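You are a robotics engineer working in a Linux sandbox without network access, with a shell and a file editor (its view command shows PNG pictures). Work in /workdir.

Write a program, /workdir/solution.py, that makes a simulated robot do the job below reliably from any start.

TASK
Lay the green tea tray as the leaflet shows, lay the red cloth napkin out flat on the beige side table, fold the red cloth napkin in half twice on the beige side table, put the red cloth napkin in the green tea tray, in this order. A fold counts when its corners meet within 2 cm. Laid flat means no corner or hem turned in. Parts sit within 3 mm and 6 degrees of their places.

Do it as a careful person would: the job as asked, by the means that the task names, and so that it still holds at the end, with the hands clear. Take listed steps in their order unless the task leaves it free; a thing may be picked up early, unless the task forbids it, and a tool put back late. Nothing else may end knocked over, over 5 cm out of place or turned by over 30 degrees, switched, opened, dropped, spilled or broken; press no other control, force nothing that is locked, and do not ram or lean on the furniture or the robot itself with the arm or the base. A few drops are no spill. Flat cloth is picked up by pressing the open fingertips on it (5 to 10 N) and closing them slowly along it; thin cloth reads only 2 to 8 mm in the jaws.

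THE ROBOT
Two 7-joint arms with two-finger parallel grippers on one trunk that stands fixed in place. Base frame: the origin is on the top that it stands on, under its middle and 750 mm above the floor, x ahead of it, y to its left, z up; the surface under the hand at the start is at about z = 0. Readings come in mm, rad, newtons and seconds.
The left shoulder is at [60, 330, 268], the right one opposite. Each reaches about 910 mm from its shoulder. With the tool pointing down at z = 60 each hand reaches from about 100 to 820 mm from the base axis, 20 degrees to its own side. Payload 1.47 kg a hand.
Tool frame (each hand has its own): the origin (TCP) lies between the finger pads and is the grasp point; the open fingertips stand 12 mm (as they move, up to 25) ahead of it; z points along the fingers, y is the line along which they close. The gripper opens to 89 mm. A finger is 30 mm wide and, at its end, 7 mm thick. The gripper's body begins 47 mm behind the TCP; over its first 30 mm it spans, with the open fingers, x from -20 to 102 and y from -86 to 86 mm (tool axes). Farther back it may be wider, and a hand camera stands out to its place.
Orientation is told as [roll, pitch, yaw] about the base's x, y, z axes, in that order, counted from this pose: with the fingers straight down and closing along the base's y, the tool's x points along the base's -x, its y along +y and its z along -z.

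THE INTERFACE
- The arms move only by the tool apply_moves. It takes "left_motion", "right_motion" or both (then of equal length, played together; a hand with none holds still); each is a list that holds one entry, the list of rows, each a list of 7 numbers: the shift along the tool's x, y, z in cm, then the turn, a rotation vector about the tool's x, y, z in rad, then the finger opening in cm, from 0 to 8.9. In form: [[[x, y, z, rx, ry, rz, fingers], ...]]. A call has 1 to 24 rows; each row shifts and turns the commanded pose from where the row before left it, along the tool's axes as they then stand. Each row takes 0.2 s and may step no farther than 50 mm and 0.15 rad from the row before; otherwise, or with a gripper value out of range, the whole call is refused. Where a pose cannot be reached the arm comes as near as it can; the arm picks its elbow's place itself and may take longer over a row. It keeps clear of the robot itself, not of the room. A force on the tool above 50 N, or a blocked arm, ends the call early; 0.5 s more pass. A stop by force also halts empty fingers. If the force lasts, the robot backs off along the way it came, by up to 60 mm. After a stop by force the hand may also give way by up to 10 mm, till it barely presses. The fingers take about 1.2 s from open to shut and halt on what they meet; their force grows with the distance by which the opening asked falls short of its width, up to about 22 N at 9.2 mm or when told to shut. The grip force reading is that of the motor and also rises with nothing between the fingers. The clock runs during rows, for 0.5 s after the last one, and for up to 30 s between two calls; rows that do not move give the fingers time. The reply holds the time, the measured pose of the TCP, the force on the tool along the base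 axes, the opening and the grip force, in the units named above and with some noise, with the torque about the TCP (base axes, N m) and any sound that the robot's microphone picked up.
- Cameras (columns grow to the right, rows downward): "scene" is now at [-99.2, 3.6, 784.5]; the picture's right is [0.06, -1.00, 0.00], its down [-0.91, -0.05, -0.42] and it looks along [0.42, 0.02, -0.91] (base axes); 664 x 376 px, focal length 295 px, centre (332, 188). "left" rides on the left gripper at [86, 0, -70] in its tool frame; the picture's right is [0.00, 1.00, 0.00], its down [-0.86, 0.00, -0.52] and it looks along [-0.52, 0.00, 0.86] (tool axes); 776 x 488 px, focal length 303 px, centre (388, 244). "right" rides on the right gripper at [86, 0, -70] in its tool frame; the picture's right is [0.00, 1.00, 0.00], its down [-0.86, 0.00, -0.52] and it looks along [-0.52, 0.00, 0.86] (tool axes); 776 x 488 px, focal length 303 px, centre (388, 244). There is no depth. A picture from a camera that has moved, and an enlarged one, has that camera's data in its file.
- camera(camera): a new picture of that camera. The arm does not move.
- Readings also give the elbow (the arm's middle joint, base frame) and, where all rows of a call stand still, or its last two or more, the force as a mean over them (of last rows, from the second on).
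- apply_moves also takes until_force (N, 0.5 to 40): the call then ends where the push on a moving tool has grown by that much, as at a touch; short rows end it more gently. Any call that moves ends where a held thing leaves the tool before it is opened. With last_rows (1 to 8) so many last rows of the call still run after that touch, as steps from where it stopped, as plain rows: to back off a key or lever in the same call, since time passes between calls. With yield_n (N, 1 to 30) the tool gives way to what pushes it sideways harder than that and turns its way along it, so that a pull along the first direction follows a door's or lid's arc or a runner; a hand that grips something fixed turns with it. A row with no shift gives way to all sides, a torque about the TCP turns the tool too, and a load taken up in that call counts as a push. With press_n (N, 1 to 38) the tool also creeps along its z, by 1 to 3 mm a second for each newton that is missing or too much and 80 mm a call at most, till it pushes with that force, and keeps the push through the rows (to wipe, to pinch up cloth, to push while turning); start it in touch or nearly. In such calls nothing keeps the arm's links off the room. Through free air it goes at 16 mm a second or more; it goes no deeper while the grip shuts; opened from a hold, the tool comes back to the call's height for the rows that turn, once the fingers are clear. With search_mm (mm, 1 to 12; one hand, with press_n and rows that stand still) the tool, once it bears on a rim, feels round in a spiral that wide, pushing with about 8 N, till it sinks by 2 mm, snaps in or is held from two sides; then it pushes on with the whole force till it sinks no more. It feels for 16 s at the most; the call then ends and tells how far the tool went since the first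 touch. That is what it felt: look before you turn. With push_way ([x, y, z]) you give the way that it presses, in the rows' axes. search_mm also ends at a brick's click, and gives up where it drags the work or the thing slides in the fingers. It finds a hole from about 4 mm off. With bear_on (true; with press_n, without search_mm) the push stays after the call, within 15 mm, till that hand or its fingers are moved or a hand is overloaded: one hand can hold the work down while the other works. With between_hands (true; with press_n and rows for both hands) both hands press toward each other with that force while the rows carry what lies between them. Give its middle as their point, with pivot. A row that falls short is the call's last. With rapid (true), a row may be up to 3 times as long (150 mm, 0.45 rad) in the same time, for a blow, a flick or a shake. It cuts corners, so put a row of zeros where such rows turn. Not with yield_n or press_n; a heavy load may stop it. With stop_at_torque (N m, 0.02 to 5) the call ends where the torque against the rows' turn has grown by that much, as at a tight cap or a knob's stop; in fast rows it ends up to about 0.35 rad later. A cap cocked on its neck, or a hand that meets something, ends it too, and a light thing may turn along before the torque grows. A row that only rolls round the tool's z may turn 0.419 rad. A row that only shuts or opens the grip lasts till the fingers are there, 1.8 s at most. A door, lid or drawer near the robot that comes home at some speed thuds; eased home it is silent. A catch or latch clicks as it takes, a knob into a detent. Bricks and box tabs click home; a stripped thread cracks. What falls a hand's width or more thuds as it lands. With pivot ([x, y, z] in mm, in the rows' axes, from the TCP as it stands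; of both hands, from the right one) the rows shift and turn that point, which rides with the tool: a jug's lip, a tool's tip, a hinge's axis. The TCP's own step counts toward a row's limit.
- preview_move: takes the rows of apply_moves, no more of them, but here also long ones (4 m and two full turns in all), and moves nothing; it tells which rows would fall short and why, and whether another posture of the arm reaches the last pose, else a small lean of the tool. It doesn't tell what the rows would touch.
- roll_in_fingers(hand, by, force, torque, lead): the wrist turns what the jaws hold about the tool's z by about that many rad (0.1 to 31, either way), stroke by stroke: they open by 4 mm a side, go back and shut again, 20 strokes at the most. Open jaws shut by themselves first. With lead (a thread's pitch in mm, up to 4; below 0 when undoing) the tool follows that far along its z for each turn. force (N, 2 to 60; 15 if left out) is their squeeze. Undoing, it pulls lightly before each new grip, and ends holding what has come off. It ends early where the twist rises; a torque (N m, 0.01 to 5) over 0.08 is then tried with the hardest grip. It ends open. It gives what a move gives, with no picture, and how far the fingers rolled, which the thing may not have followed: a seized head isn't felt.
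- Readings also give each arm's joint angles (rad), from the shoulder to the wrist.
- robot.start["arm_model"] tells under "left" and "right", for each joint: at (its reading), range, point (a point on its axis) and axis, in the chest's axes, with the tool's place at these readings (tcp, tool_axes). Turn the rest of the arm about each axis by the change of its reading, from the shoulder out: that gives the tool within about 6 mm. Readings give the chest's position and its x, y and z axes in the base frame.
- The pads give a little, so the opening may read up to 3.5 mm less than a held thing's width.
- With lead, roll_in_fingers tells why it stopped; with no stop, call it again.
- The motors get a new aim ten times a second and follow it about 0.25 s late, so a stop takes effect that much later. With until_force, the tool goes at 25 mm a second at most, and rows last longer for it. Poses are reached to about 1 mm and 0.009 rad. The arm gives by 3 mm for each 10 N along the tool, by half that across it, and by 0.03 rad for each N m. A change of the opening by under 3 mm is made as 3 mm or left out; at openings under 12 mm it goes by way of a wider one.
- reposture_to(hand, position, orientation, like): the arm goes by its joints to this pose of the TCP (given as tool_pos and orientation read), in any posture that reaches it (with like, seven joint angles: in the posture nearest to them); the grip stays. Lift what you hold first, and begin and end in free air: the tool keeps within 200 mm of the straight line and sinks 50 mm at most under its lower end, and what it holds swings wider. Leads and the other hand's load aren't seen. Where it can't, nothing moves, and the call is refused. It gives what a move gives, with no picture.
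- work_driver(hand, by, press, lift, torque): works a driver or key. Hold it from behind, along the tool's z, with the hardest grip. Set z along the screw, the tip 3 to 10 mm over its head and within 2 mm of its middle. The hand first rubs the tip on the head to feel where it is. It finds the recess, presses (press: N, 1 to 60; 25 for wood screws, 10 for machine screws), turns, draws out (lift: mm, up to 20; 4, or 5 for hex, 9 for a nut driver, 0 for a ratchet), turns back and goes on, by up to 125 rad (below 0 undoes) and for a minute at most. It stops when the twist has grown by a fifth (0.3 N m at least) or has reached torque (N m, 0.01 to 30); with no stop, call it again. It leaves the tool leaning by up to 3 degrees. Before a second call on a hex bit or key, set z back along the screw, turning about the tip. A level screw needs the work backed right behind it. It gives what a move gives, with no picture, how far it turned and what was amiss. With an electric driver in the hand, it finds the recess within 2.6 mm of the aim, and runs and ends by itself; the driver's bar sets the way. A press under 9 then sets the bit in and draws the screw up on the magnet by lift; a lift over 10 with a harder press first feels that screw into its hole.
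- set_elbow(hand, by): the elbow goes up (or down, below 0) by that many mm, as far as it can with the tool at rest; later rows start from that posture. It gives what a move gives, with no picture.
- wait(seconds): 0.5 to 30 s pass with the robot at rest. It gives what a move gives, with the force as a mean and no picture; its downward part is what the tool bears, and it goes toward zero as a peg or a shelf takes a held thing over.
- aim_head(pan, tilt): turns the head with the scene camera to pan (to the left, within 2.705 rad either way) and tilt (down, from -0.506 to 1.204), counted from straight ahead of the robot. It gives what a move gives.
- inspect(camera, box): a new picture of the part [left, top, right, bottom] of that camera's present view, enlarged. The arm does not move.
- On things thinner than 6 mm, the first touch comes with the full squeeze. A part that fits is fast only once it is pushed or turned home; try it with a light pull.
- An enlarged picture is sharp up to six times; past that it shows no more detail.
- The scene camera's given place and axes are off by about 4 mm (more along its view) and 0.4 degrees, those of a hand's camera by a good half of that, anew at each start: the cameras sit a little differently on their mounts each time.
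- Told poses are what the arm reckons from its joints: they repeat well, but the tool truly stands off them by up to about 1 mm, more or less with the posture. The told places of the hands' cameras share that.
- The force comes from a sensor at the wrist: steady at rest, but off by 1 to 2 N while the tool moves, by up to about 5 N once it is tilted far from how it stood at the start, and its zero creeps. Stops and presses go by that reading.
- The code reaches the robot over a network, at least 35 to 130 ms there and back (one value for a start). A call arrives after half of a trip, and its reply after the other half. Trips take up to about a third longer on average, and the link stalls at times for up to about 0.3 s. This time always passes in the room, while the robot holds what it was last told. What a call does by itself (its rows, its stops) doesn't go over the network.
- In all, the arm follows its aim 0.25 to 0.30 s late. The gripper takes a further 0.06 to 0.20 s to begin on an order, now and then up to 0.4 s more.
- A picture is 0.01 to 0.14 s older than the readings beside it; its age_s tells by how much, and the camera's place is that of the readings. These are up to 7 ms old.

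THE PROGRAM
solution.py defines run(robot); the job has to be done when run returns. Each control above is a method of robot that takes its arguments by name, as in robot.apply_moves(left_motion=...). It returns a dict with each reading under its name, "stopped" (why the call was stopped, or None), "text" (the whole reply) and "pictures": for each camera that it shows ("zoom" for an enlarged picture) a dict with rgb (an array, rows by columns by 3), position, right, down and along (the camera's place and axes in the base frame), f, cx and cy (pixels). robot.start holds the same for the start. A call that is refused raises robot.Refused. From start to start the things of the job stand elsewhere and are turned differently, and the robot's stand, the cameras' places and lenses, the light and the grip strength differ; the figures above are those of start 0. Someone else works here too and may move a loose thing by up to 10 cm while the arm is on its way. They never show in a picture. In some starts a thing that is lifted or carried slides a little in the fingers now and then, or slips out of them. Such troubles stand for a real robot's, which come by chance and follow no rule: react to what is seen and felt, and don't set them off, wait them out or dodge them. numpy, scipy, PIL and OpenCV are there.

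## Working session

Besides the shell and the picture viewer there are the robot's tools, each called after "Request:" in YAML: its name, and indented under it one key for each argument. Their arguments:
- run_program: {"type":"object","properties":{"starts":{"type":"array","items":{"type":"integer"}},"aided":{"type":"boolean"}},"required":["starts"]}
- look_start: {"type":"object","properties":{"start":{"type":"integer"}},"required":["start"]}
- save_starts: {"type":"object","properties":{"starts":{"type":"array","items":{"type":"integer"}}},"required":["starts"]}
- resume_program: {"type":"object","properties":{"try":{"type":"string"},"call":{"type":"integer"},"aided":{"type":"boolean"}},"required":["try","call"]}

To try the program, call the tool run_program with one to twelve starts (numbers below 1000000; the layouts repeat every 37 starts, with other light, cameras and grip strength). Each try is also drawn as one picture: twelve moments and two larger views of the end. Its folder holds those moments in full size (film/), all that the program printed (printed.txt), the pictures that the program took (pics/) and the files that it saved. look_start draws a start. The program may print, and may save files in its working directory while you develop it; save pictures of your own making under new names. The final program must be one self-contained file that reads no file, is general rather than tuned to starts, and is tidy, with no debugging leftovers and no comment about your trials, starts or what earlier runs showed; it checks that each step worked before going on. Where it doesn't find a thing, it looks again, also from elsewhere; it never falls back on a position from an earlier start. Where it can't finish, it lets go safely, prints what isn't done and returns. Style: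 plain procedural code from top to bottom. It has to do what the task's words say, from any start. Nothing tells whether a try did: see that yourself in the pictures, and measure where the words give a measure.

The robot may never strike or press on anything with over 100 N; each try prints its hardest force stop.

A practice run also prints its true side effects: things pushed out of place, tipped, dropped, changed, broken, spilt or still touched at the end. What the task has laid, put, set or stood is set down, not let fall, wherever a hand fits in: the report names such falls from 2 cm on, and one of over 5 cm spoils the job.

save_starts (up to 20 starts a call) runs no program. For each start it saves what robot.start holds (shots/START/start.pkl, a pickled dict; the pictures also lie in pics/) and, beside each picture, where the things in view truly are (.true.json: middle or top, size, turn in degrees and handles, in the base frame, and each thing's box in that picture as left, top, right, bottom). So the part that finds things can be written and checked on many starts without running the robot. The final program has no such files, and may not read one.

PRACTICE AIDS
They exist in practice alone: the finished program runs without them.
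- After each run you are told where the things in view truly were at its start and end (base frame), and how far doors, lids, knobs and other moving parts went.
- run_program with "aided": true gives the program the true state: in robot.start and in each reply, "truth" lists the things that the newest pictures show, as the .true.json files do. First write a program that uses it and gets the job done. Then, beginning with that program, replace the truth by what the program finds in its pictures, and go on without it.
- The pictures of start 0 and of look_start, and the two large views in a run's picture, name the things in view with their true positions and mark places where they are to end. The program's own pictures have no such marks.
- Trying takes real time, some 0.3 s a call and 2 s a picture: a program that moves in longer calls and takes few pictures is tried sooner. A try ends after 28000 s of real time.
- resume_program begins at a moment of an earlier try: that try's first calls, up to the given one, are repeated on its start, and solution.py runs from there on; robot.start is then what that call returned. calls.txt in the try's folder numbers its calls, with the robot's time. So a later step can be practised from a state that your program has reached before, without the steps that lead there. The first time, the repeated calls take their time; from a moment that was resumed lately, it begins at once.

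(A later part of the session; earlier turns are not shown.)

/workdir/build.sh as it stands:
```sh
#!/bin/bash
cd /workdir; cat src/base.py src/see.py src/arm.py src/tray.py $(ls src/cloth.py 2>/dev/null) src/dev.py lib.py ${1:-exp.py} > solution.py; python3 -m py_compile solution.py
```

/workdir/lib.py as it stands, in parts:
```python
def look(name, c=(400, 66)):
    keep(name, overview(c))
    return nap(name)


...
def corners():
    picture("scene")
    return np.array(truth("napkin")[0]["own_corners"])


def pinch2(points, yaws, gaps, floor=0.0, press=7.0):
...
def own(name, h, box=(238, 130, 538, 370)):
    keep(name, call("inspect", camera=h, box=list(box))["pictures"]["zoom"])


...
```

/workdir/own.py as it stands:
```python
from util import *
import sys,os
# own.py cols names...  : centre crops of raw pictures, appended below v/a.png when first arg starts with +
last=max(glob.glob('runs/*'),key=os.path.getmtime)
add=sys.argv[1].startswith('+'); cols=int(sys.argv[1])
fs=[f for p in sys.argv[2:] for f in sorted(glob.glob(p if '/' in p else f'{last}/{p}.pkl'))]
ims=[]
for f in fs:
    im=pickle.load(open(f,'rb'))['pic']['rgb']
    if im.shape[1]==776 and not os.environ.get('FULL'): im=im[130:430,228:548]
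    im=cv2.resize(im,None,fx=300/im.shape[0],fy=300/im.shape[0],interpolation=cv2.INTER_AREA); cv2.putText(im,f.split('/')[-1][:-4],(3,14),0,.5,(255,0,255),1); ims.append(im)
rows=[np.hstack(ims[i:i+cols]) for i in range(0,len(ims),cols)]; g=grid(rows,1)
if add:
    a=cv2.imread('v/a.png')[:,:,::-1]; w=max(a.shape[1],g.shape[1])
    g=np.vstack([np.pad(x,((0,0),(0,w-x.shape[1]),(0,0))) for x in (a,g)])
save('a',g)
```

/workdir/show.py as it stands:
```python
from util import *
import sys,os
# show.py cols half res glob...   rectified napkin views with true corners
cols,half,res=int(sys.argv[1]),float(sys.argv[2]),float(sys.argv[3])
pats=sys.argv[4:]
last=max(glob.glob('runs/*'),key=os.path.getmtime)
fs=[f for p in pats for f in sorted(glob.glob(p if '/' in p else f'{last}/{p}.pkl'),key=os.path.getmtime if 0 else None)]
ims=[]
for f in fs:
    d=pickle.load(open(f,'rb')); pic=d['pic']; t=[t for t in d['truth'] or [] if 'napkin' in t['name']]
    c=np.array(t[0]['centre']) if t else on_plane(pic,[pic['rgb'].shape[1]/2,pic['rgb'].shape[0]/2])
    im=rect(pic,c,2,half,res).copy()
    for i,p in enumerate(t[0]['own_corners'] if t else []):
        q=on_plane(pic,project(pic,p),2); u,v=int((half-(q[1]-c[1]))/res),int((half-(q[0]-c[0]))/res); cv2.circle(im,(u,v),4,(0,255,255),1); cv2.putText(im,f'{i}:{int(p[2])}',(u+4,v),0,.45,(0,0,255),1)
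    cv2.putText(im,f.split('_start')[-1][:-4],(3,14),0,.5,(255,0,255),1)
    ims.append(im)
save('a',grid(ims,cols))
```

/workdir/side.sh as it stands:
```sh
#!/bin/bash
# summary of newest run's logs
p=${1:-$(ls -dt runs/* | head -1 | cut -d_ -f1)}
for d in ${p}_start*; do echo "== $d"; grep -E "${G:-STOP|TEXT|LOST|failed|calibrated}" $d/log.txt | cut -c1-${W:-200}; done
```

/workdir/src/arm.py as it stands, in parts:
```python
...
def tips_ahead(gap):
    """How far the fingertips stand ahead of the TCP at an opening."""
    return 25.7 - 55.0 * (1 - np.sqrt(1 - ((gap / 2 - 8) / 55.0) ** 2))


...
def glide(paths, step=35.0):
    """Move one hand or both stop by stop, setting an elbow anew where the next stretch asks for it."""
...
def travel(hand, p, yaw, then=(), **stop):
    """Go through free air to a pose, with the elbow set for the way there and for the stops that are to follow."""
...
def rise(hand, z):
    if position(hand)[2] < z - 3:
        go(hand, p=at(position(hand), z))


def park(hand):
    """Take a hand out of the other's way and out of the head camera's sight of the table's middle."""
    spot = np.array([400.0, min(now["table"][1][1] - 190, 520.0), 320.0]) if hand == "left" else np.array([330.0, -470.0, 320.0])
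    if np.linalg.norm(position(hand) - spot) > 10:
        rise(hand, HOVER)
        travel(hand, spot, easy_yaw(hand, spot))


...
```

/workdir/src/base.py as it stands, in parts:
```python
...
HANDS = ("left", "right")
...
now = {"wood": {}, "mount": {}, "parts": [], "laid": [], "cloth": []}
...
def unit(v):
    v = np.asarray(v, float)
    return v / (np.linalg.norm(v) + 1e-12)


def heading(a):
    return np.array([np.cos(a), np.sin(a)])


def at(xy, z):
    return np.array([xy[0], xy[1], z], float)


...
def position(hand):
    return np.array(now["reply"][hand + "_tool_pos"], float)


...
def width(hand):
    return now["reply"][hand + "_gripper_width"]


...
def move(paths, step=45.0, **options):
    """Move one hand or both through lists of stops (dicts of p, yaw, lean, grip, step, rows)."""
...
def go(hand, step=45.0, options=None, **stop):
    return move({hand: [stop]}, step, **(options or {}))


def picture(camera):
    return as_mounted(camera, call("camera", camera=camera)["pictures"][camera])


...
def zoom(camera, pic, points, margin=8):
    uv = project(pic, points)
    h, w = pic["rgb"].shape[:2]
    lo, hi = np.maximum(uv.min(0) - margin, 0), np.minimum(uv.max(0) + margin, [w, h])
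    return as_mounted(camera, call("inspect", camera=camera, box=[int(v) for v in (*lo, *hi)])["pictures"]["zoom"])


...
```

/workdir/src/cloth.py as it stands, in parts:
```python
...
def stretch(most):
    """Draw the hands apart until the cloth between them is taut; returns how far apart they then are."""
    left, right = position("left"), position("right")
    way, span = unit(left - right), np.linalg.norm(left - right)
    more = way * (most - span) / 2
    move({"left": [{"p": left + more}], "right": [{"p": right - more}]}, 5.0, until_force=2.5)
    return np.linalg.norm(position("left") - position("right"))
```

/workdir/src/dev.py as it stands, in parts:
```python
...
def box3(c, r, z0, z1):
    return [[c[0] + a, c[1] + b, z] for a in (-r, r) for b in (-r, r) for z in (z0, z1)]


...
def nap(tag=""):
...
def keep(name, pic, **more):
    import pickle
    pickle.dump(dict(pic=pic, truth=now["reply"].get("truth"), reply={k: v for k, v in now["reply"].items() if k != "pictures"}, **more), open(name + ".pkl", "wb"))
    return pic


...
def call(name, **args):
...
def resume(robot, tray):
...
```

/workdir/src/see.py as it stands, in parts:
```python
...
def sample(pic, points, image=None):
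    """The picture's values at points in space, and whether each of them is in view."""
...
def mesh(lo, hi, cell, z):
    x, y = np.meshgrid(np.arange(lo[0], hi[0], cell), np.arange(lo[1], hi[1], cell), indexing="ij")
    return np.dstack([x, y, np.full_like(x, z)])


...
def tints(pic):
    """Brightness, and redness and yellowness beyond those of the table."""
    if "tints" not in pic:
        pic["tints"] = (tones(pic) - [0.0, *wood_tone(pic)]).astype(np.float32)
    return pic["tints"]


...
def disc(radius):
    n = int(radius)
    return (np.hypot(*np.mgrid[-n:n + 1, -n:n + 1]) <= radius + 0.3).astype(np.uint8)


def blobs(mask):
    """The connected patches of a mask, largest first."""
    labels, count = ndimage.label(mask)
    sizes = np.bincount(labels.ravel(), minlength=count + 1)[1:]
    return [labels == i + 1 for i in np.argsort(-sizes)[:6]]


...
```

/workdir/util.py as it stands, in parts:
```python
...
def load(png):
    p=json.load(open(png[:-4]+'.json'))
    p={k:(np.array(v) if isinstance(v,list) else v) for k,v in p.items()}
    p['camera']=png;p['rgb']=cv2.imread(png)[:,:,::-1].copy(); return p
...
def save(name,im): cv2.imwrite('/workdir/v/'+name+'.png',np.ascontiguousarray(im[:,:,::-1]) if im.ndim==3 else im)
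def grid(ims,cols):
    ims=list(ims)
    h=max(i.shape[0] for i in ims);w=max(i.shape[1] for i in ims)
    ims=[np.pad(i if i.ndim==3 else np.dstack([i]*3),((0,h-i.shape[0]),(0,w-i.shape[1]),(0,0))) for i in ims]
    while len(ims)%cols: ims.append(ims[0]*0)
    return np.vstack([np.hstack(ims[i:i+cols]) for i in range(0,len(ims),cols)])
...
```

Request:
resume_program:
  try: "runs/029_start2"
  call: 416
  aided: true

```text
start 2: the program ran to its end; ended at 741 s after 35 calls; force stops 0; side effects: none; picture: runs/033_start2/film.png
truly, at the start (base frame, mm): wooden cup holder middle [394.0, 416.0, 8.0], turned -95.0 degrees; white tea beaker middle [663.0, 183.0, 38.0], turned -81.0 degrees; wooden cup holder middle [434.0, 253.0, 8.0], turned -144.0 degrees; white tea beaker middle [650.0, 344.0, 38.0], turned 70.0 degrees; brass sugar pot middle [401.0, 145.0, 24.0], turned -94.0 degrees; sugar pot lid middle [567.0, 171.0, 15.0], turned -111.0 degrees; red cloth napkin middle [244.0, 211.0, 25.0], its own corners [[282.0, 228.0, 1.0], [317.0, 132.0, 1.0], [291.0, 229.0, 40.0], [139.0, 255.0, 2.0]], 19% lying open; beige side table top [347.0, -104.0, 0.0], turned -90.0 degrees; tea tray top [372.0, -434.0, 4.0], turned -90.0 degrees; green tea tray middle [372.0, -434.0, 10.0], turned -90.0 degrees
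truly, at the end (base frame, mm): wooden cup holder middle [479.0, -356.0, 12.0], turned -35.0 degrees; white tea beaker middle [481.0, -513.0, 47.0], turned 13.0 degrees; wooden cup holder middle [480.0, -513.0, 12.0], turned -64.0 degrees; white tea beaker middle [480.0, -355.0, 47.0], turned 142.0 degrees; brass sugar pot middle [480.0, -434.0, 28.0], turned 172.0 degrees; sugar pot lid middle [480.0, -434.0, 60.0], turned 156.0 degrees; red cloth napkin middle [504.0, -124.0, 6.0], its own corners [[463.0, -16.0, 1.0], [440.0, -53.0, 3.0], [428.0, -60.0, 8.0], [427.0, -52.0, 4.0]], 26% lying open; beige side table top [347.0, -104.0, 0.0], turned -90.0 degrees; tea tray top [373.0, -434.0, 4.0], turned -90.0 degrees; green tea tray middle [373.0, -434.0, 10.0], turned -90.0 degrees; tea tray leaflet middle [649.0, -489.0, 133.0], turned -91.0 degrees
pinched {'right': (1.9, 22.8, [490.3, 66.2, 36.7])} 718.0
hang nap [[436, -86, 5], [434, 189, 1], [431, 188, 1], [427, -74, 1]] top 74.0 open 0.4 {}
hang nap [[438, -90, 5], [437, 194, 1], [433, 195, 6], [428, -78, 1]] top 38.0 open 0.42 {}
again t 725.0 r [492.7, 67.2, 36.0] [-0.002, 0.0, -3.133] F [0.1, 0.2, 2.2] w 2.7 22.8 
hang nap [[465, 27, 2], [446, 83, 28], [423, 114, 54], [436, 57, 15]] top 183.0 open 0.1 {}
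hang nap [[464, 27, 1], [447, 38, 5], [425, 41, 23], [429, 27, 1]] top 158.0 open 0.11 {}
hang nap [[457, 30, 1], [436, 20, 1], [421, 10, 1], [426, 17, 1]] top 110.0 open 0.18 {}
hang nap [[463, -16, 1], [440, -53, 3], [427, -61, 8], [428, -52, 4]] top 64.0 open 0.22 {}
p2 nap [[463, -16, 1], [440, -53, 3], [428, -60, 8], [427, -52, 4]] top 40.0 open 0.26 {}
741.0
```

```bash
cd /workdir && python3 show.py 1 130 1 p2 && python3 own.py +3 'p_hang*'
```

```text
(no output)
```

View /workdir/v/a.png

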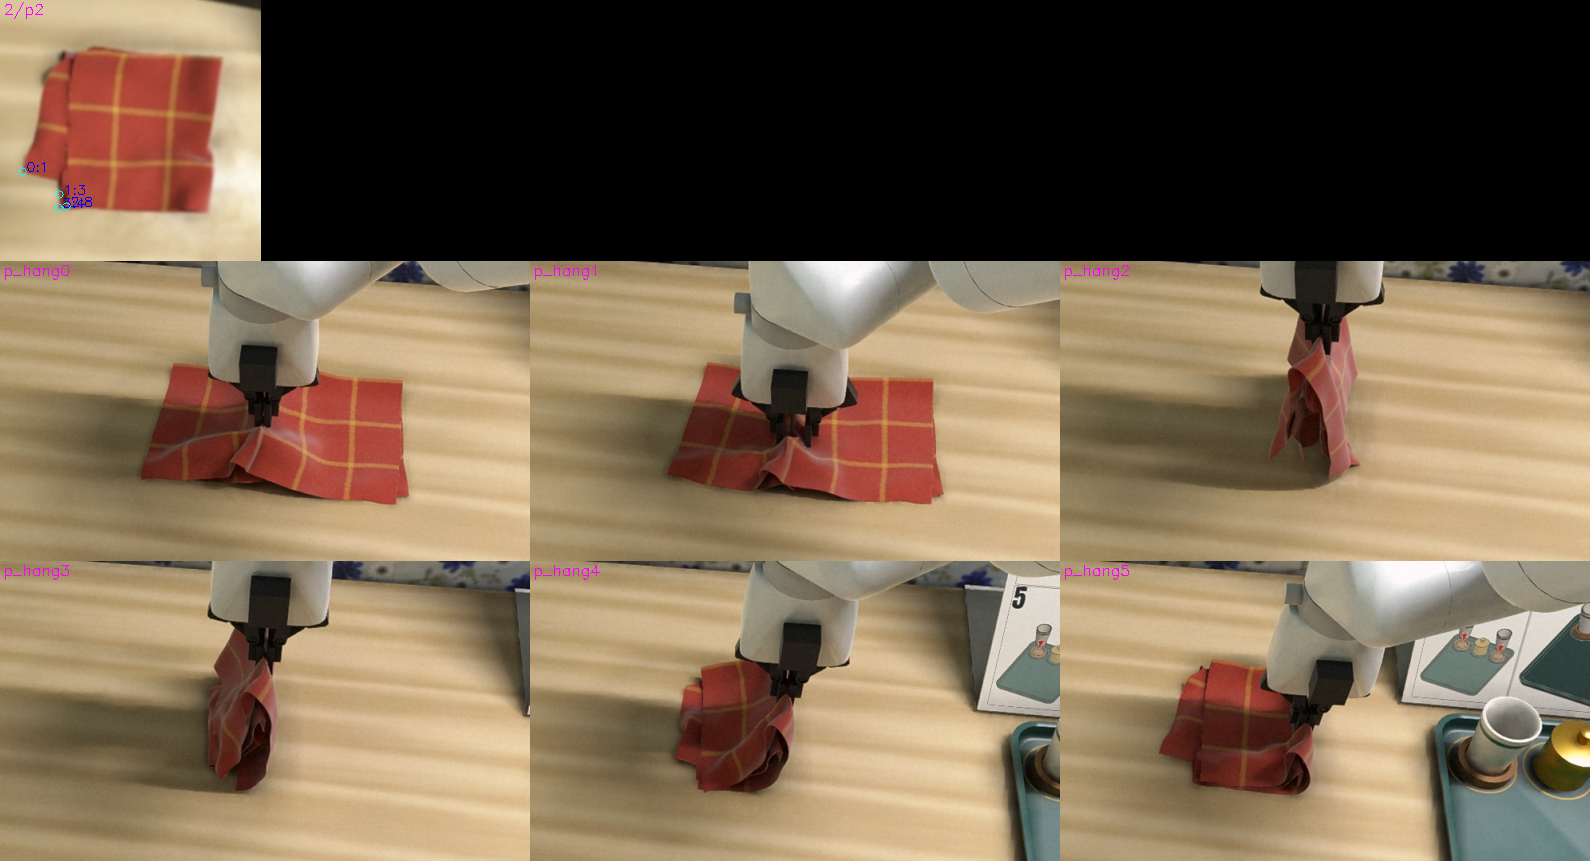

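```bash
cd /workdir && python3 - <<'E'
from util import *
ims=[]
for f in ['runs/033_start2/p_hang3.pkl','runs/033_start2/p_hang2.pkl']:
    im=pickle.load(open(f,'rb'))['pic']['rgb']; print(im.shape)
    h,w=im.shape[:2]; im=im[int(h*.15):int(h*.85),int(w*.33):int(w*.62)]
    ims.append(cv2.resize(im,None,fx=600/im.shape[0],fy=600/im.shape[0],interpolation=cv2.INTER_CUBIC))
save('a',grid(ims,2))
E
```

```text
(376, 664, 3)
(376, 664, 3)
```

View /workdir/v/a.png

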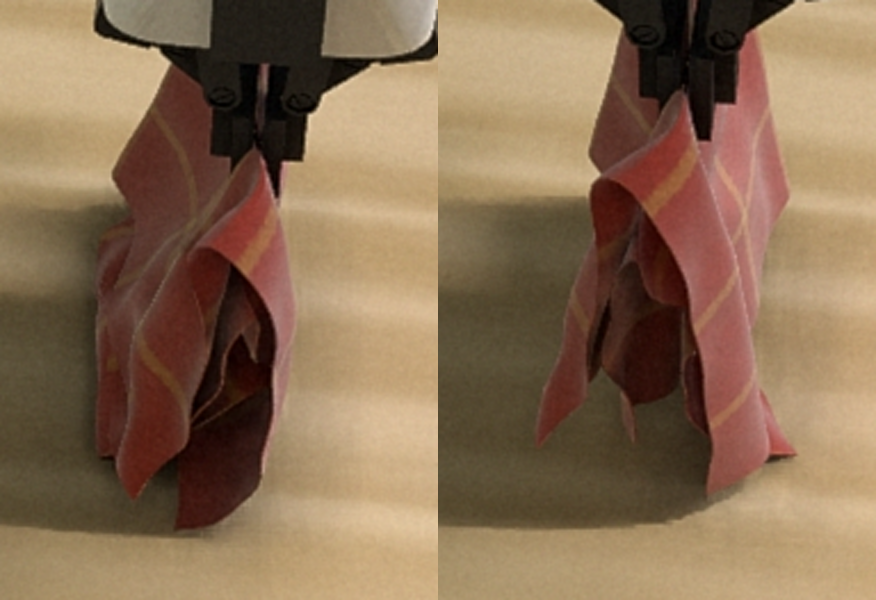

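```bash
cd /workdir && ls runs/018_start2/*.pkl runs/022_start2/*.pkl runs/029_start2/*.pkl; tail -3 runs/018_start2/printed.txt; tail -3 runs/022_start2/printed.txt; cat t9.py
```

```text
runs/018_start2/c0.pkl
runs/018_start2/c1.pkl
runs/018_start2/c1_laid.pkl
runs/018_start2/c1_own_left.pkl
runs/018_start2/c1_own_right.pkl
runs/018_start2/c1_taut.pkl
runs/022_start2/d1.pkl
runs/022_start2/d1_laid.pkl
runs/022_start2/d1_own_left.pkl
runs/022_start2/d1_own_right.pkl
runs/022_start2/d1_taut.pkl
runs/029_start2/m1.pkl
runs/029_start2/m1_hang.pkl
runs/029_start2/m1_laid.pkl
runs/029_start2/m2.pkl
runs/029_start2/m2_hang.pkl
runs/029_start2/m2_laid.pkl
c1_laid nap [[547, -97, 1], [532, 211, 21], [263, 222, 7], [290, -82, 0]] top 21.0 open 0.9 {}
c1 nap [[547, -96, 1], [534, 211, 21], [243, 216, 4], [291, -79, 2]] top 21.0 open 0.92 {}
575.0
d1_laid nap [[565, -89, 2], [578, 204, 9], [308, 249, 4], [274, -63, 1]] top 24.0 open 0.85 {}
d1 nap [[576, -88, 1], [572, 214, 1], [308, 249, 4], [274, -63, 1]] top 26.0 open 0.87 {}
644.8
from util import *
import re
src=open('src/dev.py').read(); exec(re.search(r'^ARM = .*$',src,re.M).group(0))
now.update(arm=ARM,chest=np.array([0,0,268.]))
def balls(hand, angles, gap=40.0):
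    points, pivots, tcp, axes = skeleton(hand, angles)
    wrist = tcp - 262 * axes[:, 2]
    bend = points[5] - 270 * pivots[4] * np.sign((points[5] - points[3]) @ pivots[4])
    limbs = [(points[1], points[3], 55), (points[3], bend, 55), (bend, points[5], 48), (points[5], wrist, 52), (wrist, tcp - 170 * axes[:, 2], 42)]
    rows = [(*p, r) for a, b, r in limbs for p in np.linspace(a, b, int(np.linalg.norm(b - a) / 30) + 2)]
    parts = [(0, y, z, 39) for y in (-26, 0, 26) for z in (-105, -140)] + [(86, 0, -78, 26), (60, 0, -125, 16)]
    parts += [(0, s * (gap / 2 + y), z, r) for s in (-1, 1) for y, z, r in ((22, -55, 22), (10, -25, 18), (0, 10, 16))]
    return np.array(rows + [(*(tcp + axes @ p[:3]), p[3]) for p in parts])
ims=[]
for f in ('runs/024_start2/f_hang.pkl','runs/022_start2/d1_laid.pkl'):
    d=pickle.load(open(f,'rb')); pic=d['pic']; im=cv2.resize(pic['rgb'],None,fx=2,fy=2)
    for h in HANDS:
        q=np.array(d['reply'][h+'_joint angles']); P,A,t,R=skeleton(h,q); print(h,(P-t)@R)
        for b in balls(h,q,2):
            uv=project(pic,b[:3])*2; r=b[3]*pic['f']*2/((b[:3]-pic['position'])@pic['along'])
            cv2.circle(im,tuple(uv.astype(int)),int(r),(0,160,255),1)
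    ims.append(im[:600,200:1150])
save('a',grid(ims,2))
```

```bash
cd /workdir && python3 show.py 2 220 0.9 runs/018_start2/c1.pkl runs/022_start2/d1.pkl
```

```text
(no output)
```

View /workdir/v/a.png

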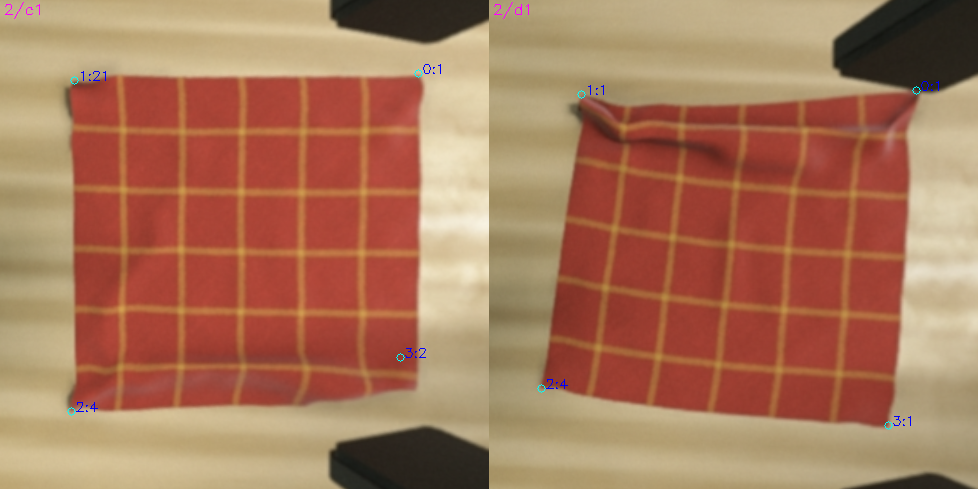

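```bash
cd /workdir && cat >> lib.py <<'E'


def outline(pic, z=3.0):
    grid = mesh((120, -250), (720, 700), 1.5, z)
    values, seen = sample(pic, grid, tints(pic))
    mask = cv2.morphologyEx((seen & (values[..., 1] > 0.35)).astype(np.uint8), cv2.MORPH_CLOSE, disc(4))
    return grid[ndimage.binary_fill_holes(blobs(mask)[0])][:, :2]


def shot(name, c, r=150):
    keep(name, zoom("scene", picture("scene"), box3(c, r, 0, 120)))
    nap(name)


def pair_stops(centre, phi, half, n, path):
    return {h: [{"p": at(centre + x * n + k * half * heading(phi), z)} for x, z in path] for h, k in zip(HANDS, (1, -1))}


def leave(hands, n):
    move({h: [{"grip": 22.0, "rows": 2}] for h in hands})
    move({h: [{"p": position(h) + at(25 * n, 25), "step": 12}, {"p": position(h) + at(25 * n, 100)}] for h in hands})


PATH1 = ((5, 178), (45, 138), (105, 78), (150, 52), (175, 50))
E
cat > exp.py <<'E'

def run(robot):
    resume(robot, (372, -434))
    call("aim_head", pan=0.1, tilt=1.0)
    a, b = np.array([462.0, 229.0]), np.array([428.0, -76.0])
    u = unit(a - b)
    yaw = np.arctan2(u[1], u[0])
    shift = 2 * heading(yaw - np.pi / 2)
    pts = {"left": a - 12 * u + shift, "right": b + 12 * u + shift}
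    pinch2(pts, {"left": yaw - np.pi, "right": yaw - np.pi}, {"left": 36.0, "right": 36.0})
    half = np.linalg.norm(pts["left"] - pts["right"]) / 2
    phi = 0.17
    n = heading(phi + np.pi / 2)
    c0, c1 = (a + b) / 2, np.array([455.0, -40.0])
    stops = {h: [{"p": at(pts[h], 120)}, {"p": at(pts[h], 205)}] for h in HANDS}
    for t in (0.33, 0.67, 1.0):
        for h, k in zip(HANDS, (1, -1)):
            stops[h].append({"p": at(c0 + (c1 - c0) * t + k * half * heading(yaw + (phi - yaw) * t), 205), "turn": (phi - yaw) / 3})
    glide(stops, 25)
    L = stretch(330)
    print(L)
    shot("a_hang", c1, 200)
    glide(pair_stops(c1, phi, L / 2 - 3, n, PATH1), 25)
    leave(HANDS, n)
    look("a1", (440, 50))
    print(now["reply"]["clock"])
E
./build.sh
```

```text
(no output)
```

Request:
resume_program:
  try: "runs/022_start2"
  call: 392
  aided: true

```text
start 2: the program ran to its end; ended at 708 s after 29 calls; force stops 0; side effects: none; picture: runs/034_start2/film.png
truly, at the start (base frame, mm): wooden cup holder middle [394.0, 416.0, 8.0], turned -95.0 degrees; white tea beaker middle [663.0, 183.0, 38.0], turned -81.0 degrees; wooden cup holder middle [434.0, 253.0, 8.0], turned -144.0 degrees; white tea beaker middle [650.0, 344.0, 38.0], turned 70.0 degrees; brass sugar pot middle [401.0, 145.0, 24.0], turned -94.0 degrees; sugar pot lid middle [567.0, 171.0, 15.0], turned -111.0 degrees; red cloth napkin middle [244.0, 211.0, 25.0], its own corners [[282.0, 228.0, 1.0], [317.0, 132.0, 1.0], [291.0, 229.0, 40.0], [139.0, 255.0, 2.0]], 19% lying open; beige side table top [347.0, -104.0, 0.0], turned -90.0 degrees; tea tray top [372.0, -434.0, 4.0], turned -90.0 degrees; green tea tray middle [372.0, -434.0, 10.0], turned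 -90.0 degrees
truly, at the end (base frame, mm): wooden cup holder middle [479.0, -356.0, 12.0], turned -35.0 degrees; white tea beaker middle [481.0, -513.0, 47.0], turned 13.0 degrees; wooden cup holder middle [480.0, -513.0, 12.0], turned -64.0 degrees; white tea beaker middle [480.0, -355.0, 47.0], turned 142.0 degrees; brass sugar pot middle [480.0, -434.0, 28.0], turned 172.0 degrees; sugar pot lid middle [480.0, -434.0, 60.0], turned 156.0 degrees; red cloth napkin middle [431.0, 73.0, 2.0], its own corners [[283.0, -26.0, 2.0], [594.0, 26.0, 13.0], [599.0, 30.0, 1.0], [291.0, -20.0, 1.0]], 50% lying open; beige side table top [347.0, -104.0, 0.0], turned -90.0 degrees; tea tray top [373.0, -434.0, 4.0], turned -90.0 degrees; green tea tray middle [373.0, -434.0, 10.0], turned -90.0 degrees; tea tray leaflet middle [649.0, -489.0, 133.0], turned -91.0 degrees
pinched {'left': (2.3, 3.3, [460.8, 217.1, 38.5]), 'right': (2.3, 8.8, [430.1, -65.2, 37.9])} 680.8
299.0205511331955
a_hang nap [[290, -70, 41], [601, -26, 44], [605, -11, 36], [299, -67, 43]] top 196.0 open 0.08 {}
a1 nap [[283, -26, 2], [594, 26, 13], [599, 30, 1], [291, -20, 1]] top 17.0 open 0.5 {}
707.8
```

```bash
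cd /workdir && python3 show.py 1 190 1 a1 && python3 own.py +3 'a_hang' && tail -2 $(ls -dt runs/*|head -1)/calls.txt | cut -c1-100; ./side.sh
```

```text
420 707.8 s apply_moves
421 707.9 s camera
== runs/034_start2
```

View /workdir/v/a.png

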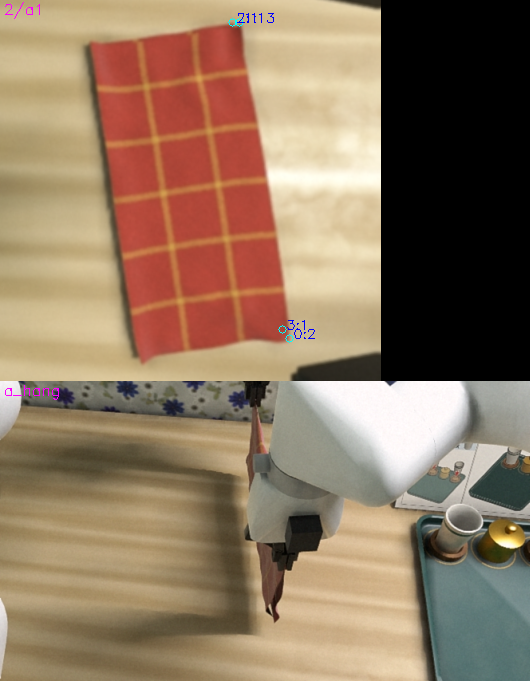

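```bash
cd /workdir && cat >> lib.py <<'E'


def pinch3(points, yaws, gaps, leans, press=7.0):
    mid = sum(points.values()) / 2
    for h in HANDS:
        rise(h, 80)
        travel(h, at(points[h] + 70 * unit(points[h] - mid), 120), yaws[h], then=[{"p": at(points[h], 27)}], grip=gaps[h], lean=leans[h])
    move({h: [{"p": at(points[h], 70)}] for h in HANDS}, 10, until_force=6.0)
    hands = list(HANDS)
    for k in range(3):
        move({h: [{"p": at(points[h], tips_ahead(gaps[h]) + 12), "step": 25}] for h in hands})
        for h in hands:
            go(h, p=at(points[h], tips_ahead(gaps[h]) - 6), step=3, options={"until_force": 3.0})
        move({h: [{"rows": 3}] for h in hands}, press_n=press)
        move({h: [{"grip": 12.0, "rows": 8}] for h in hands}, press_n=press)
        move({h: [{"grip": 0.0, "rows": 1}] for h in hands}, press_n=press)
        move({h: [{"p": at(points[h], 42), "step": 8}] for h in hands})
        print("pinched", {h: (width(h), now["reply"][h + "_grip_force"], position(h).tolist()) for h in hands}, now["reply"]["clock"])
        hands = [h for h in hands if width(h) < 1]
        if not hands:
            return True
        gaps = {h: gaps[h] + 6 for h in hands}
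        move({h: [{"grip": gaps[h]}] for h in hands})
E
cat > exp.py <<'E'

def run(robot):
    resume(robot, (372, -434))
    call("aim_head", pan=0.1, tilt=1.0)
    a, b = np.array([421.0, 148.0]), np.array([439.0, -3.0])
    u = unit(a - b)
    phi = np.arctan2(u[1], u[0])
    n = heading(phi - np.pi / 2)
    pts = {"left": a - 8 * u, "right": b + 4 * u}
    pinch3(pts, {"left": phi - np.pi, "right": phi}, {"left": 38.0, "right": 38.0}, {"left": -0.15 * n, "right": 0.15 * n})
    half = np.linalg.norm(pts["left"] - pts["right"]) / 2
    c = (pts["left"] + pts["right"]) / 2
    for k, stop in enumerate(((0, 70), (0, 125), (-20, 195), (25, 138), (85, 78), (155, 50))):
        glide(pair_stops(c, phi, half, n, [stop]), 20)
        keep(f"b_hang{k}", picture("right"))
        nap("hang")
    leave(HANDS, n)
    move({h: [{"p": position(h) + at(k * 80 * u, 0)}] for h, k in zip(HANDS, (1, -1))})
    look("b2", (500, 70))
    print(now["reply"]["clock"])
E
./build.sh
```

```text
(no output)
```

Request:
resume_program:
  try: "runs/034_start2"
  call: 421
  aided: true

```text
start 2: the program ran to its end; ended at 755 s after 29 calls; force stops 0; side effects: none; picture: runs/035_start2/film.png
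truly, at the start (base frame, mm): wooden cup holder middle [394.0, 416.0, 8.0], turned -95.0 degrees; white tea beaker middle [663.0, 183.0, 38.0], turned -81.0 degrees; wooden cup holder middle [434.0, 253.0, 8.0], turned -144.0 degrees; white tea beaker middle [650.0, 344.0, 38.0], turned 70.0 degrees; brass sugar pot middle [401.0, 145.0, 24.0], turned -94.0 degrees; sugar pot lid middle [567.0, 171.0, 15.0], turned -111.0 degrees; red cloth napkin middle [244.0, 211.0, 25.0], its own corners [[282.0, 228.0, 1.0], [317.0, 132.0, 1.0], [291.0, 229.0, 40.0], [139.0, 255.0, 2.0]], 19% lying open; beige side table top [347.0, -104.0, 0.0], turned -90.0 degrees; tea tray top [372.0, -434.0, 4.0], turned -90.0 degrees; green tea tray middle [372.0, -434.0, 10.0], turned -90.0 degrees
truly, at the end (base frame, mm): wooden cup holder middle [479.0, -356.0, 12.0], turned -35.0 degrees; white tea beaker middle [481.0, -513.0, 47.0], turned 13.0 degrees; wooden cup holder middle [480.0, -513.0, 12.0], turned -64.0 degrees; white tea beaker middle [480.0, -355.0, 47.0], turned 142.0 degrees; brass sugar pot middle [480.0, -434.0, 28.0], turned 172.0 degrees; sugar pot lid middle [480.0, -434.0, 60.0], turned 156.0 degrees; red cloth napkin middle [518.0, 93.0, 8.0], its own corners [[455.0, 1.0, 4.0], [474.0, 39.0, 12.0], [448.0, 42.0, 1.0], [416.0, 58.0, 6.0]], 28% lying open; beige side table top [347.0, -104.0, 0.0], turned -90.0 degrees; tea tray top [373.0, -434.0, 4.0], turned -90.0 degrees; green tea tray middle [373.0, -434.0, 10.0], turned -90.0 degrees; tea tray leaflet middle [649.0, -489.0, 133.0], turned -91.0 degrees
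pinched {'left': (3.4, 4.5, [420.8, 140.8, 37.7]), 'right': (1.9, 22.8, [437.5, 0.3, 38.0])} 736.1
hang nap [[313, -21, 1], [562, 23, 15], [581, 34, 1], [307, -11, 5]] top 63.0 open 0.42 {}
hang nap [[364, -18, 1], [516, 17, 15], [535, 25, 1], [359, -3, 4]] top 117.0 open 0.3 {}
hang nap [[413, -6, 28], [434, 8, 32], [436, 41, 1], [387, 50, 1]] top 187.0 open 0.08 {}
hang nap [[406, -14, 1], [437, 32, 3], [450, 39, 1], [378, 63, 3]] top 130.0 open 0.16 {}
hang nap [[402, -14, 1], [447, 31, 9], [451, 37, 1], [379, 63, 7]] top 70.0 open 0.24 {}
hang nap [[455, 1, 3], [475, 40, 12], [448, 42, 1], [417, 59, 6]] top 43.0 open 0.26 {}
b2 nap [[455, 1, 4], [474, 39, 12], [448, 42, 1], [416, 58, 6]] top 37.0 open 0.28 {}
755.3
```

```bash
cd /workdir && python3 show.py 1 130 1 b2 && FULL=1 python3 own.py +3 'b_hang*'; ./side.sh
```

```text
== runs/035_start2grep: runs/035_start2/log.txt: No such file or directory
```

View /workdir/v/a.png

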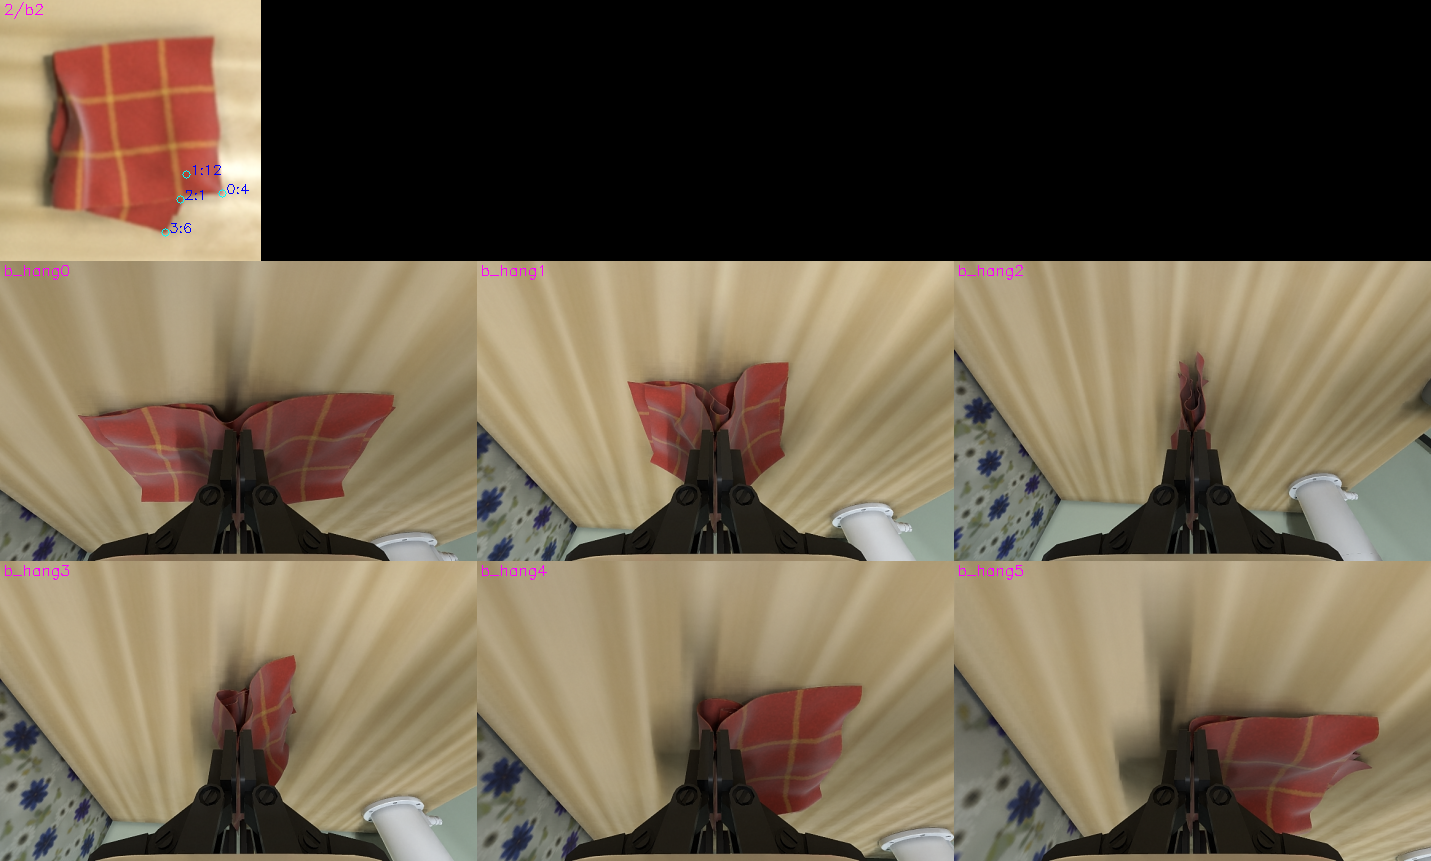

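```bash
cd /workdir
cat > exp.py <<'E'

def run(robot):
    resume(robot, (372, -434))
    call("aim_head", pan=0.1, tilt=1.0)
    a, b = np.array([578.0, 171.0]), np.array([597.0, 27.0])
    u = unit(a - b)
    phi = np.arctan2(u[1], u[0])
    n = heading(phi - np.pi / 2)
    outs = {"left": unit(n + u), "right": unit(n - u)}
    pts = {"left": a - 12 * outs["left"], "right": b - 12 * outs["right"]}
    yaws = {h: np.arctan2(*(-outs[h])[::-1]) for h in HANDS}
    leans = {h: 0.18 * np.array([-outs[h][1], outs[h][0]]) for h in HANDS}
    pinch3(pts, yaws, {"left": 66.0, "right": 66.0}, leans, press=5.0)
    for h in HANDS:
        own("g" + h, h)
    half = np.linalg.norm(pts["left"] - pts["right"]) / 2
    c = (pts["left"] + pts["right"]) / 2 - 30 * n
    glide(pair_stops(c, phi, half, n, [(10, 150), (0, 350)]), 30)
    keep("b_hang0", picture("right")); nap("hang")
    glide(pair_stops(c, phi, half, n, [(0, 335), (-45, 285), (-105, 225), (-165, 175)]), 25)
    keep("b_hang1", picture("right")); t = nap("hang")
    low = t[np.argsort(t[:, 2])[:2], :2].mean(0)
    c = low - 12 * outs["right"] + half * u
    glide(pair_stops(c, phi, half, n, [(-130, 165), (-85, 140), (-40, 95)]), 20)
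    keep("b_hang2", picture("right")); t = nap("hang")
    low = t[np.argsort(t[:, 2])[:2], :2].mean(0)
    c = low - 12 * outs["right"] + half * u
    glide(pair_stops(c, phi, half, n, [(-8, 55), (0, 36)]), 15)
    keep("b_hang3", picture("right")); t = nap("hang")
    move({h: [{"grip": 50.0, "rows": 4}] for h in HANDS})
    keep("b_hang4", picture("right")); t = nap("open")
    move({h: [{"p": position(h) + at(20 * outs[h], 10), "step": 10}, {"p": position(h) + at(50 * outs[h], 100)}] for h in HANDS})
    keep("b_hang5", picture("right")); t = nap("hang")
    move({h: [{"p": position(h) + at(k * 60 * u, 0)}] for h, k in zip(HANDS, (1, -1))})
    look("b2", (500, 70))
    print(now["reply"]["clock"])
E
./build.sh
```

```text
(no output)
```

Request:
resume_program:
  try: "runs/034_start2"
  call: 421
  aided: true

```text
start 2: the program ran to its end; ended at 766 s after 37 calls; force stops 0; side effects: none; picture: runs/036_start2/film.png
truly, at the start (base frame, mm): wooden cup holder middle [394.0, 416.0, 8.0], turned -95.0 degrees; white tea beaker middle [663.0, 183.0, 38.0], turned -81.0 degrees; wooden cup holder middle [434.0, 253.0, 8.0], turned -144.0 degrees; white tea beaker middle [650.0, 344.0, 38.0], turned 70.0 degrees; brass sugar pot middle [401.0, 145.0, 24.0], turned -94.0 degrees; sugar pot lid middle [567.0, 171.0, 15.0], turned -111.0 degrees; red cloth napkin middle [244.0, 211.0, 25.0], its own corners [[282.0, 228.0, 1.0], [317.0, 132.0, 1.0], [291.0, 229.0, 40.0], [139.0, 255.0, 2.0]], 19% lying open; beige side table top [347.0, -104.0, 0.0], turned -90.0 degrees; tea tray top [372.0, -434.0, 4.0], turned -90.0 degrees; green tea tray middle [372.0, -434.0, 10.0], turned -90.0 degrees
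truly, at the end (base frame, mm): wooden cup holder middle [479.0, -356.0, 12.0], turned -35.0 degrees; white tea beaker middle [481.0, -513.0, 47.0], turned 13.0 degrees; wooden cup holder middle [480.0, -513.0, 12.0], turned -64.0 degrees; white tea beaker middle [480.0, -355.0, 47.0], turned 142.0 degrees; brass sugar pot middle [480.0, -434.0, 28.0], turned 172.0 degrees; sugar pot lid middle [480.0, -434.0, 60.0], turned 156.0 degrees; red cloth napkin middle [414.0, 152.0, 12.0], its own corners [[482.0, 39.0, 6.0], [449.0, 133.0, 17.0], [342.0, 232.0, 1.0], [501.0, 92.0, 3.0]], 30% lying open; beige side table top [347.0, -104.0, 0.0], turned -90.0 degrees; tea tray top [373.0, -434.0, 4.0], turned -90.0 degrees; green tea tray middle [373.0, -434.0, 10.0], turned -90.0 degrees; tea tray leaflet middle [649.0, -489.0, 133.0], turned -91.0 degrees
pinched {'left': (1.9, 23.0, [569.5, 160.0, 38.0]), 'right': (1.9, 8.0, [585.7, 34.3, 38.3])} 736.0
hang nap [[548, 39, 32], [549, 27, 312], [496, 197, 200], [556, 109, 21]] top 338.0 open 0.12 {}
hang nap [[525, 46, 8], [383, 6, 138], [337, 177, 27], [542, 103, 1]] top 163.0 open 0.27 {}
hang nap [[516, 40, 4], [473, 73, 58], [355, 209, 1], [542, 103, 1]] top 84.0 open 0.28 {}
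hang nap [[483, 46, 4], [430, 158, 11], [326, 243, 1], [503, 109, 1]] top 44.0 open 0.29 {}
open nap [[483, 46, 6], [421, 141, 12], [331, 245, 1], [502, 109, 1]] top 40.0 open 0.3 {}
hang nap [[482, 39, 6], [449, 133, 17], [342, 232, 1], [501, 92, 3]] top 37.0 open 0.3 {}
b2 nap [[482, 39, 6], [449, 133, 17], [342, 232, 1], [501, 92, 3]] top 37.0 open 0.3 {}
765.8
```

```bash
cd /workdir && python3 show.py 1 130 1 b2 && python3 own.py +4 'g*' 'b_hang*'; ./side.sh
```

```text
== runs/036_start2grep: runs/036_start2/log.txt: No such file or directory
```

View /workdir/v/a.png

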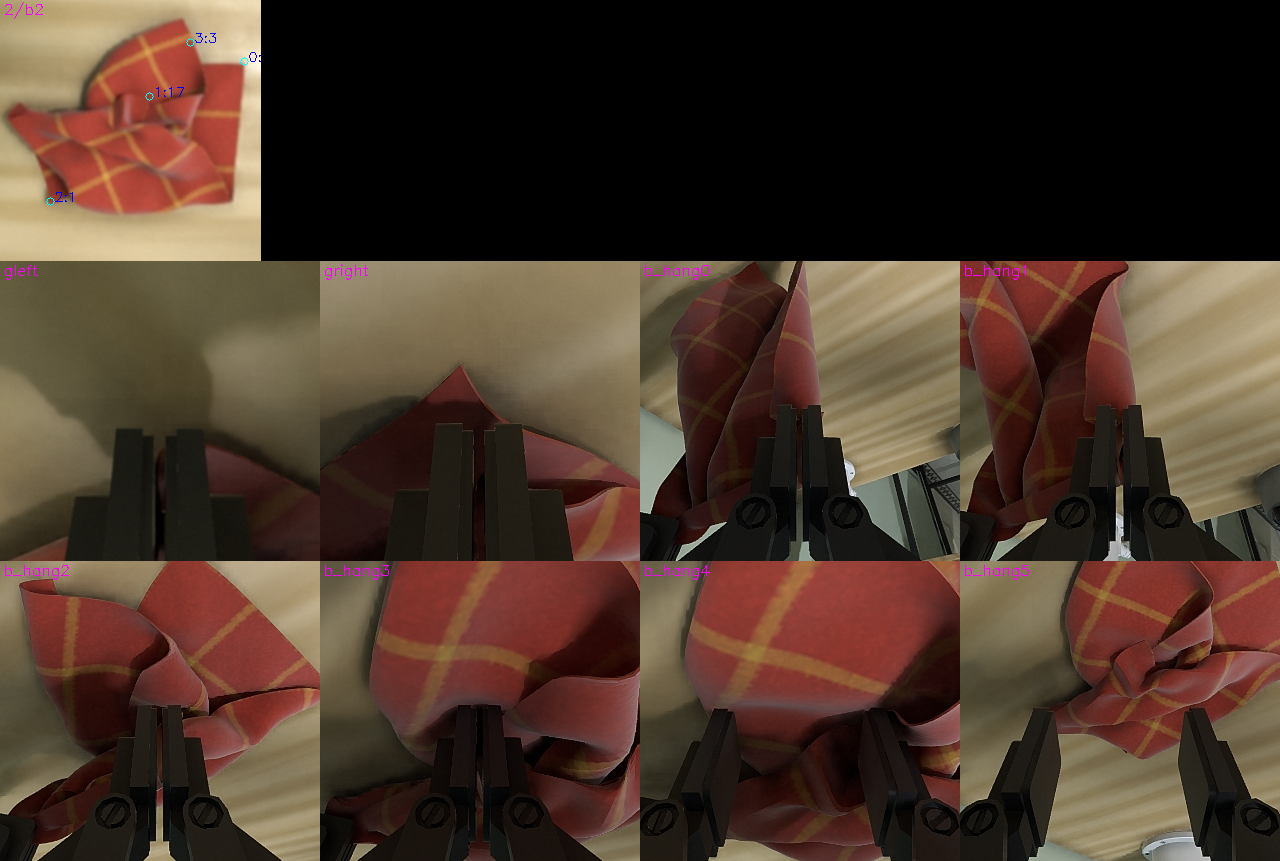

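```bash
cd /workdir
cat > exp.py <<'E'

def run(robot):
    resume(robot, (372, -434))
    call("aim_head", pan=0.1, tilt=1.0)
    a, b = np.array([421.0, 148.0]), np.array([439.0, -3.0])
    u = unit(a - b)
    phi = np.arctan2(u[1], u[0])
    n = heading(phi - np.pi / 2)
    park("left")
    h = "right"
    def takein(c):
        return np.round([(c[1] - c[0])[:2] @ n, (c[2] - c[3])[:2] @ n]).tolist()
    for d, s, press, rows, gap in ((50, 0, 7, 8, 38), (50, 0, 7, 24, 38), (50, 0, 7, 1, 38), (50, 0, 2, 8, 38), (50, 0, 20, 8, 38), (50, 0, 7, 12, 60), (75, 0, 7, 8, 38), (100, 0, 7, 8, 38), (25, 0, 7, 8, 38), (75, 5, 7, 8, 38)):
        p = b + d * u + s * n
        travel(h, at(p, 55 if position(h)[2] < 70 else 80), phi, grip=float(gap))
        c0 = corners()
        go(h, p=at(p, tips_ahead(gap) + 10), step=25)
        go(h, p=at(p, tips_ahead(gap) - 6), step=3, options={"until_force": min(3.0, press)})
        go(h, rows=3, options={"press_n": press})
        go(h, grip=12.0, rows=rows, options={"press_n": press})
        go(h, grip=0.0, rows=1, options={"press_n": press})
        go(h, rows=3)
        w, f = width(h), now["reply"][h + "_grip_force"]
        c1 = corners()
        go(h, grip=12.0, rows=1, options={"press_n": 7})
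        go(h, grip=gap + 3.0, rows=8, options={"press_n": 7})
        go(h, p=at(p, 55), step=15)
        c2 = corners()
        print((d, s, press, rows, gap), "w", w, f, "top/low", takein(c0), takein(c1), takein(c2))
    look("b2", (440, 70))
    print(now["reply"]["clock"])
E
./build.sh
```

```text
(no output)
```

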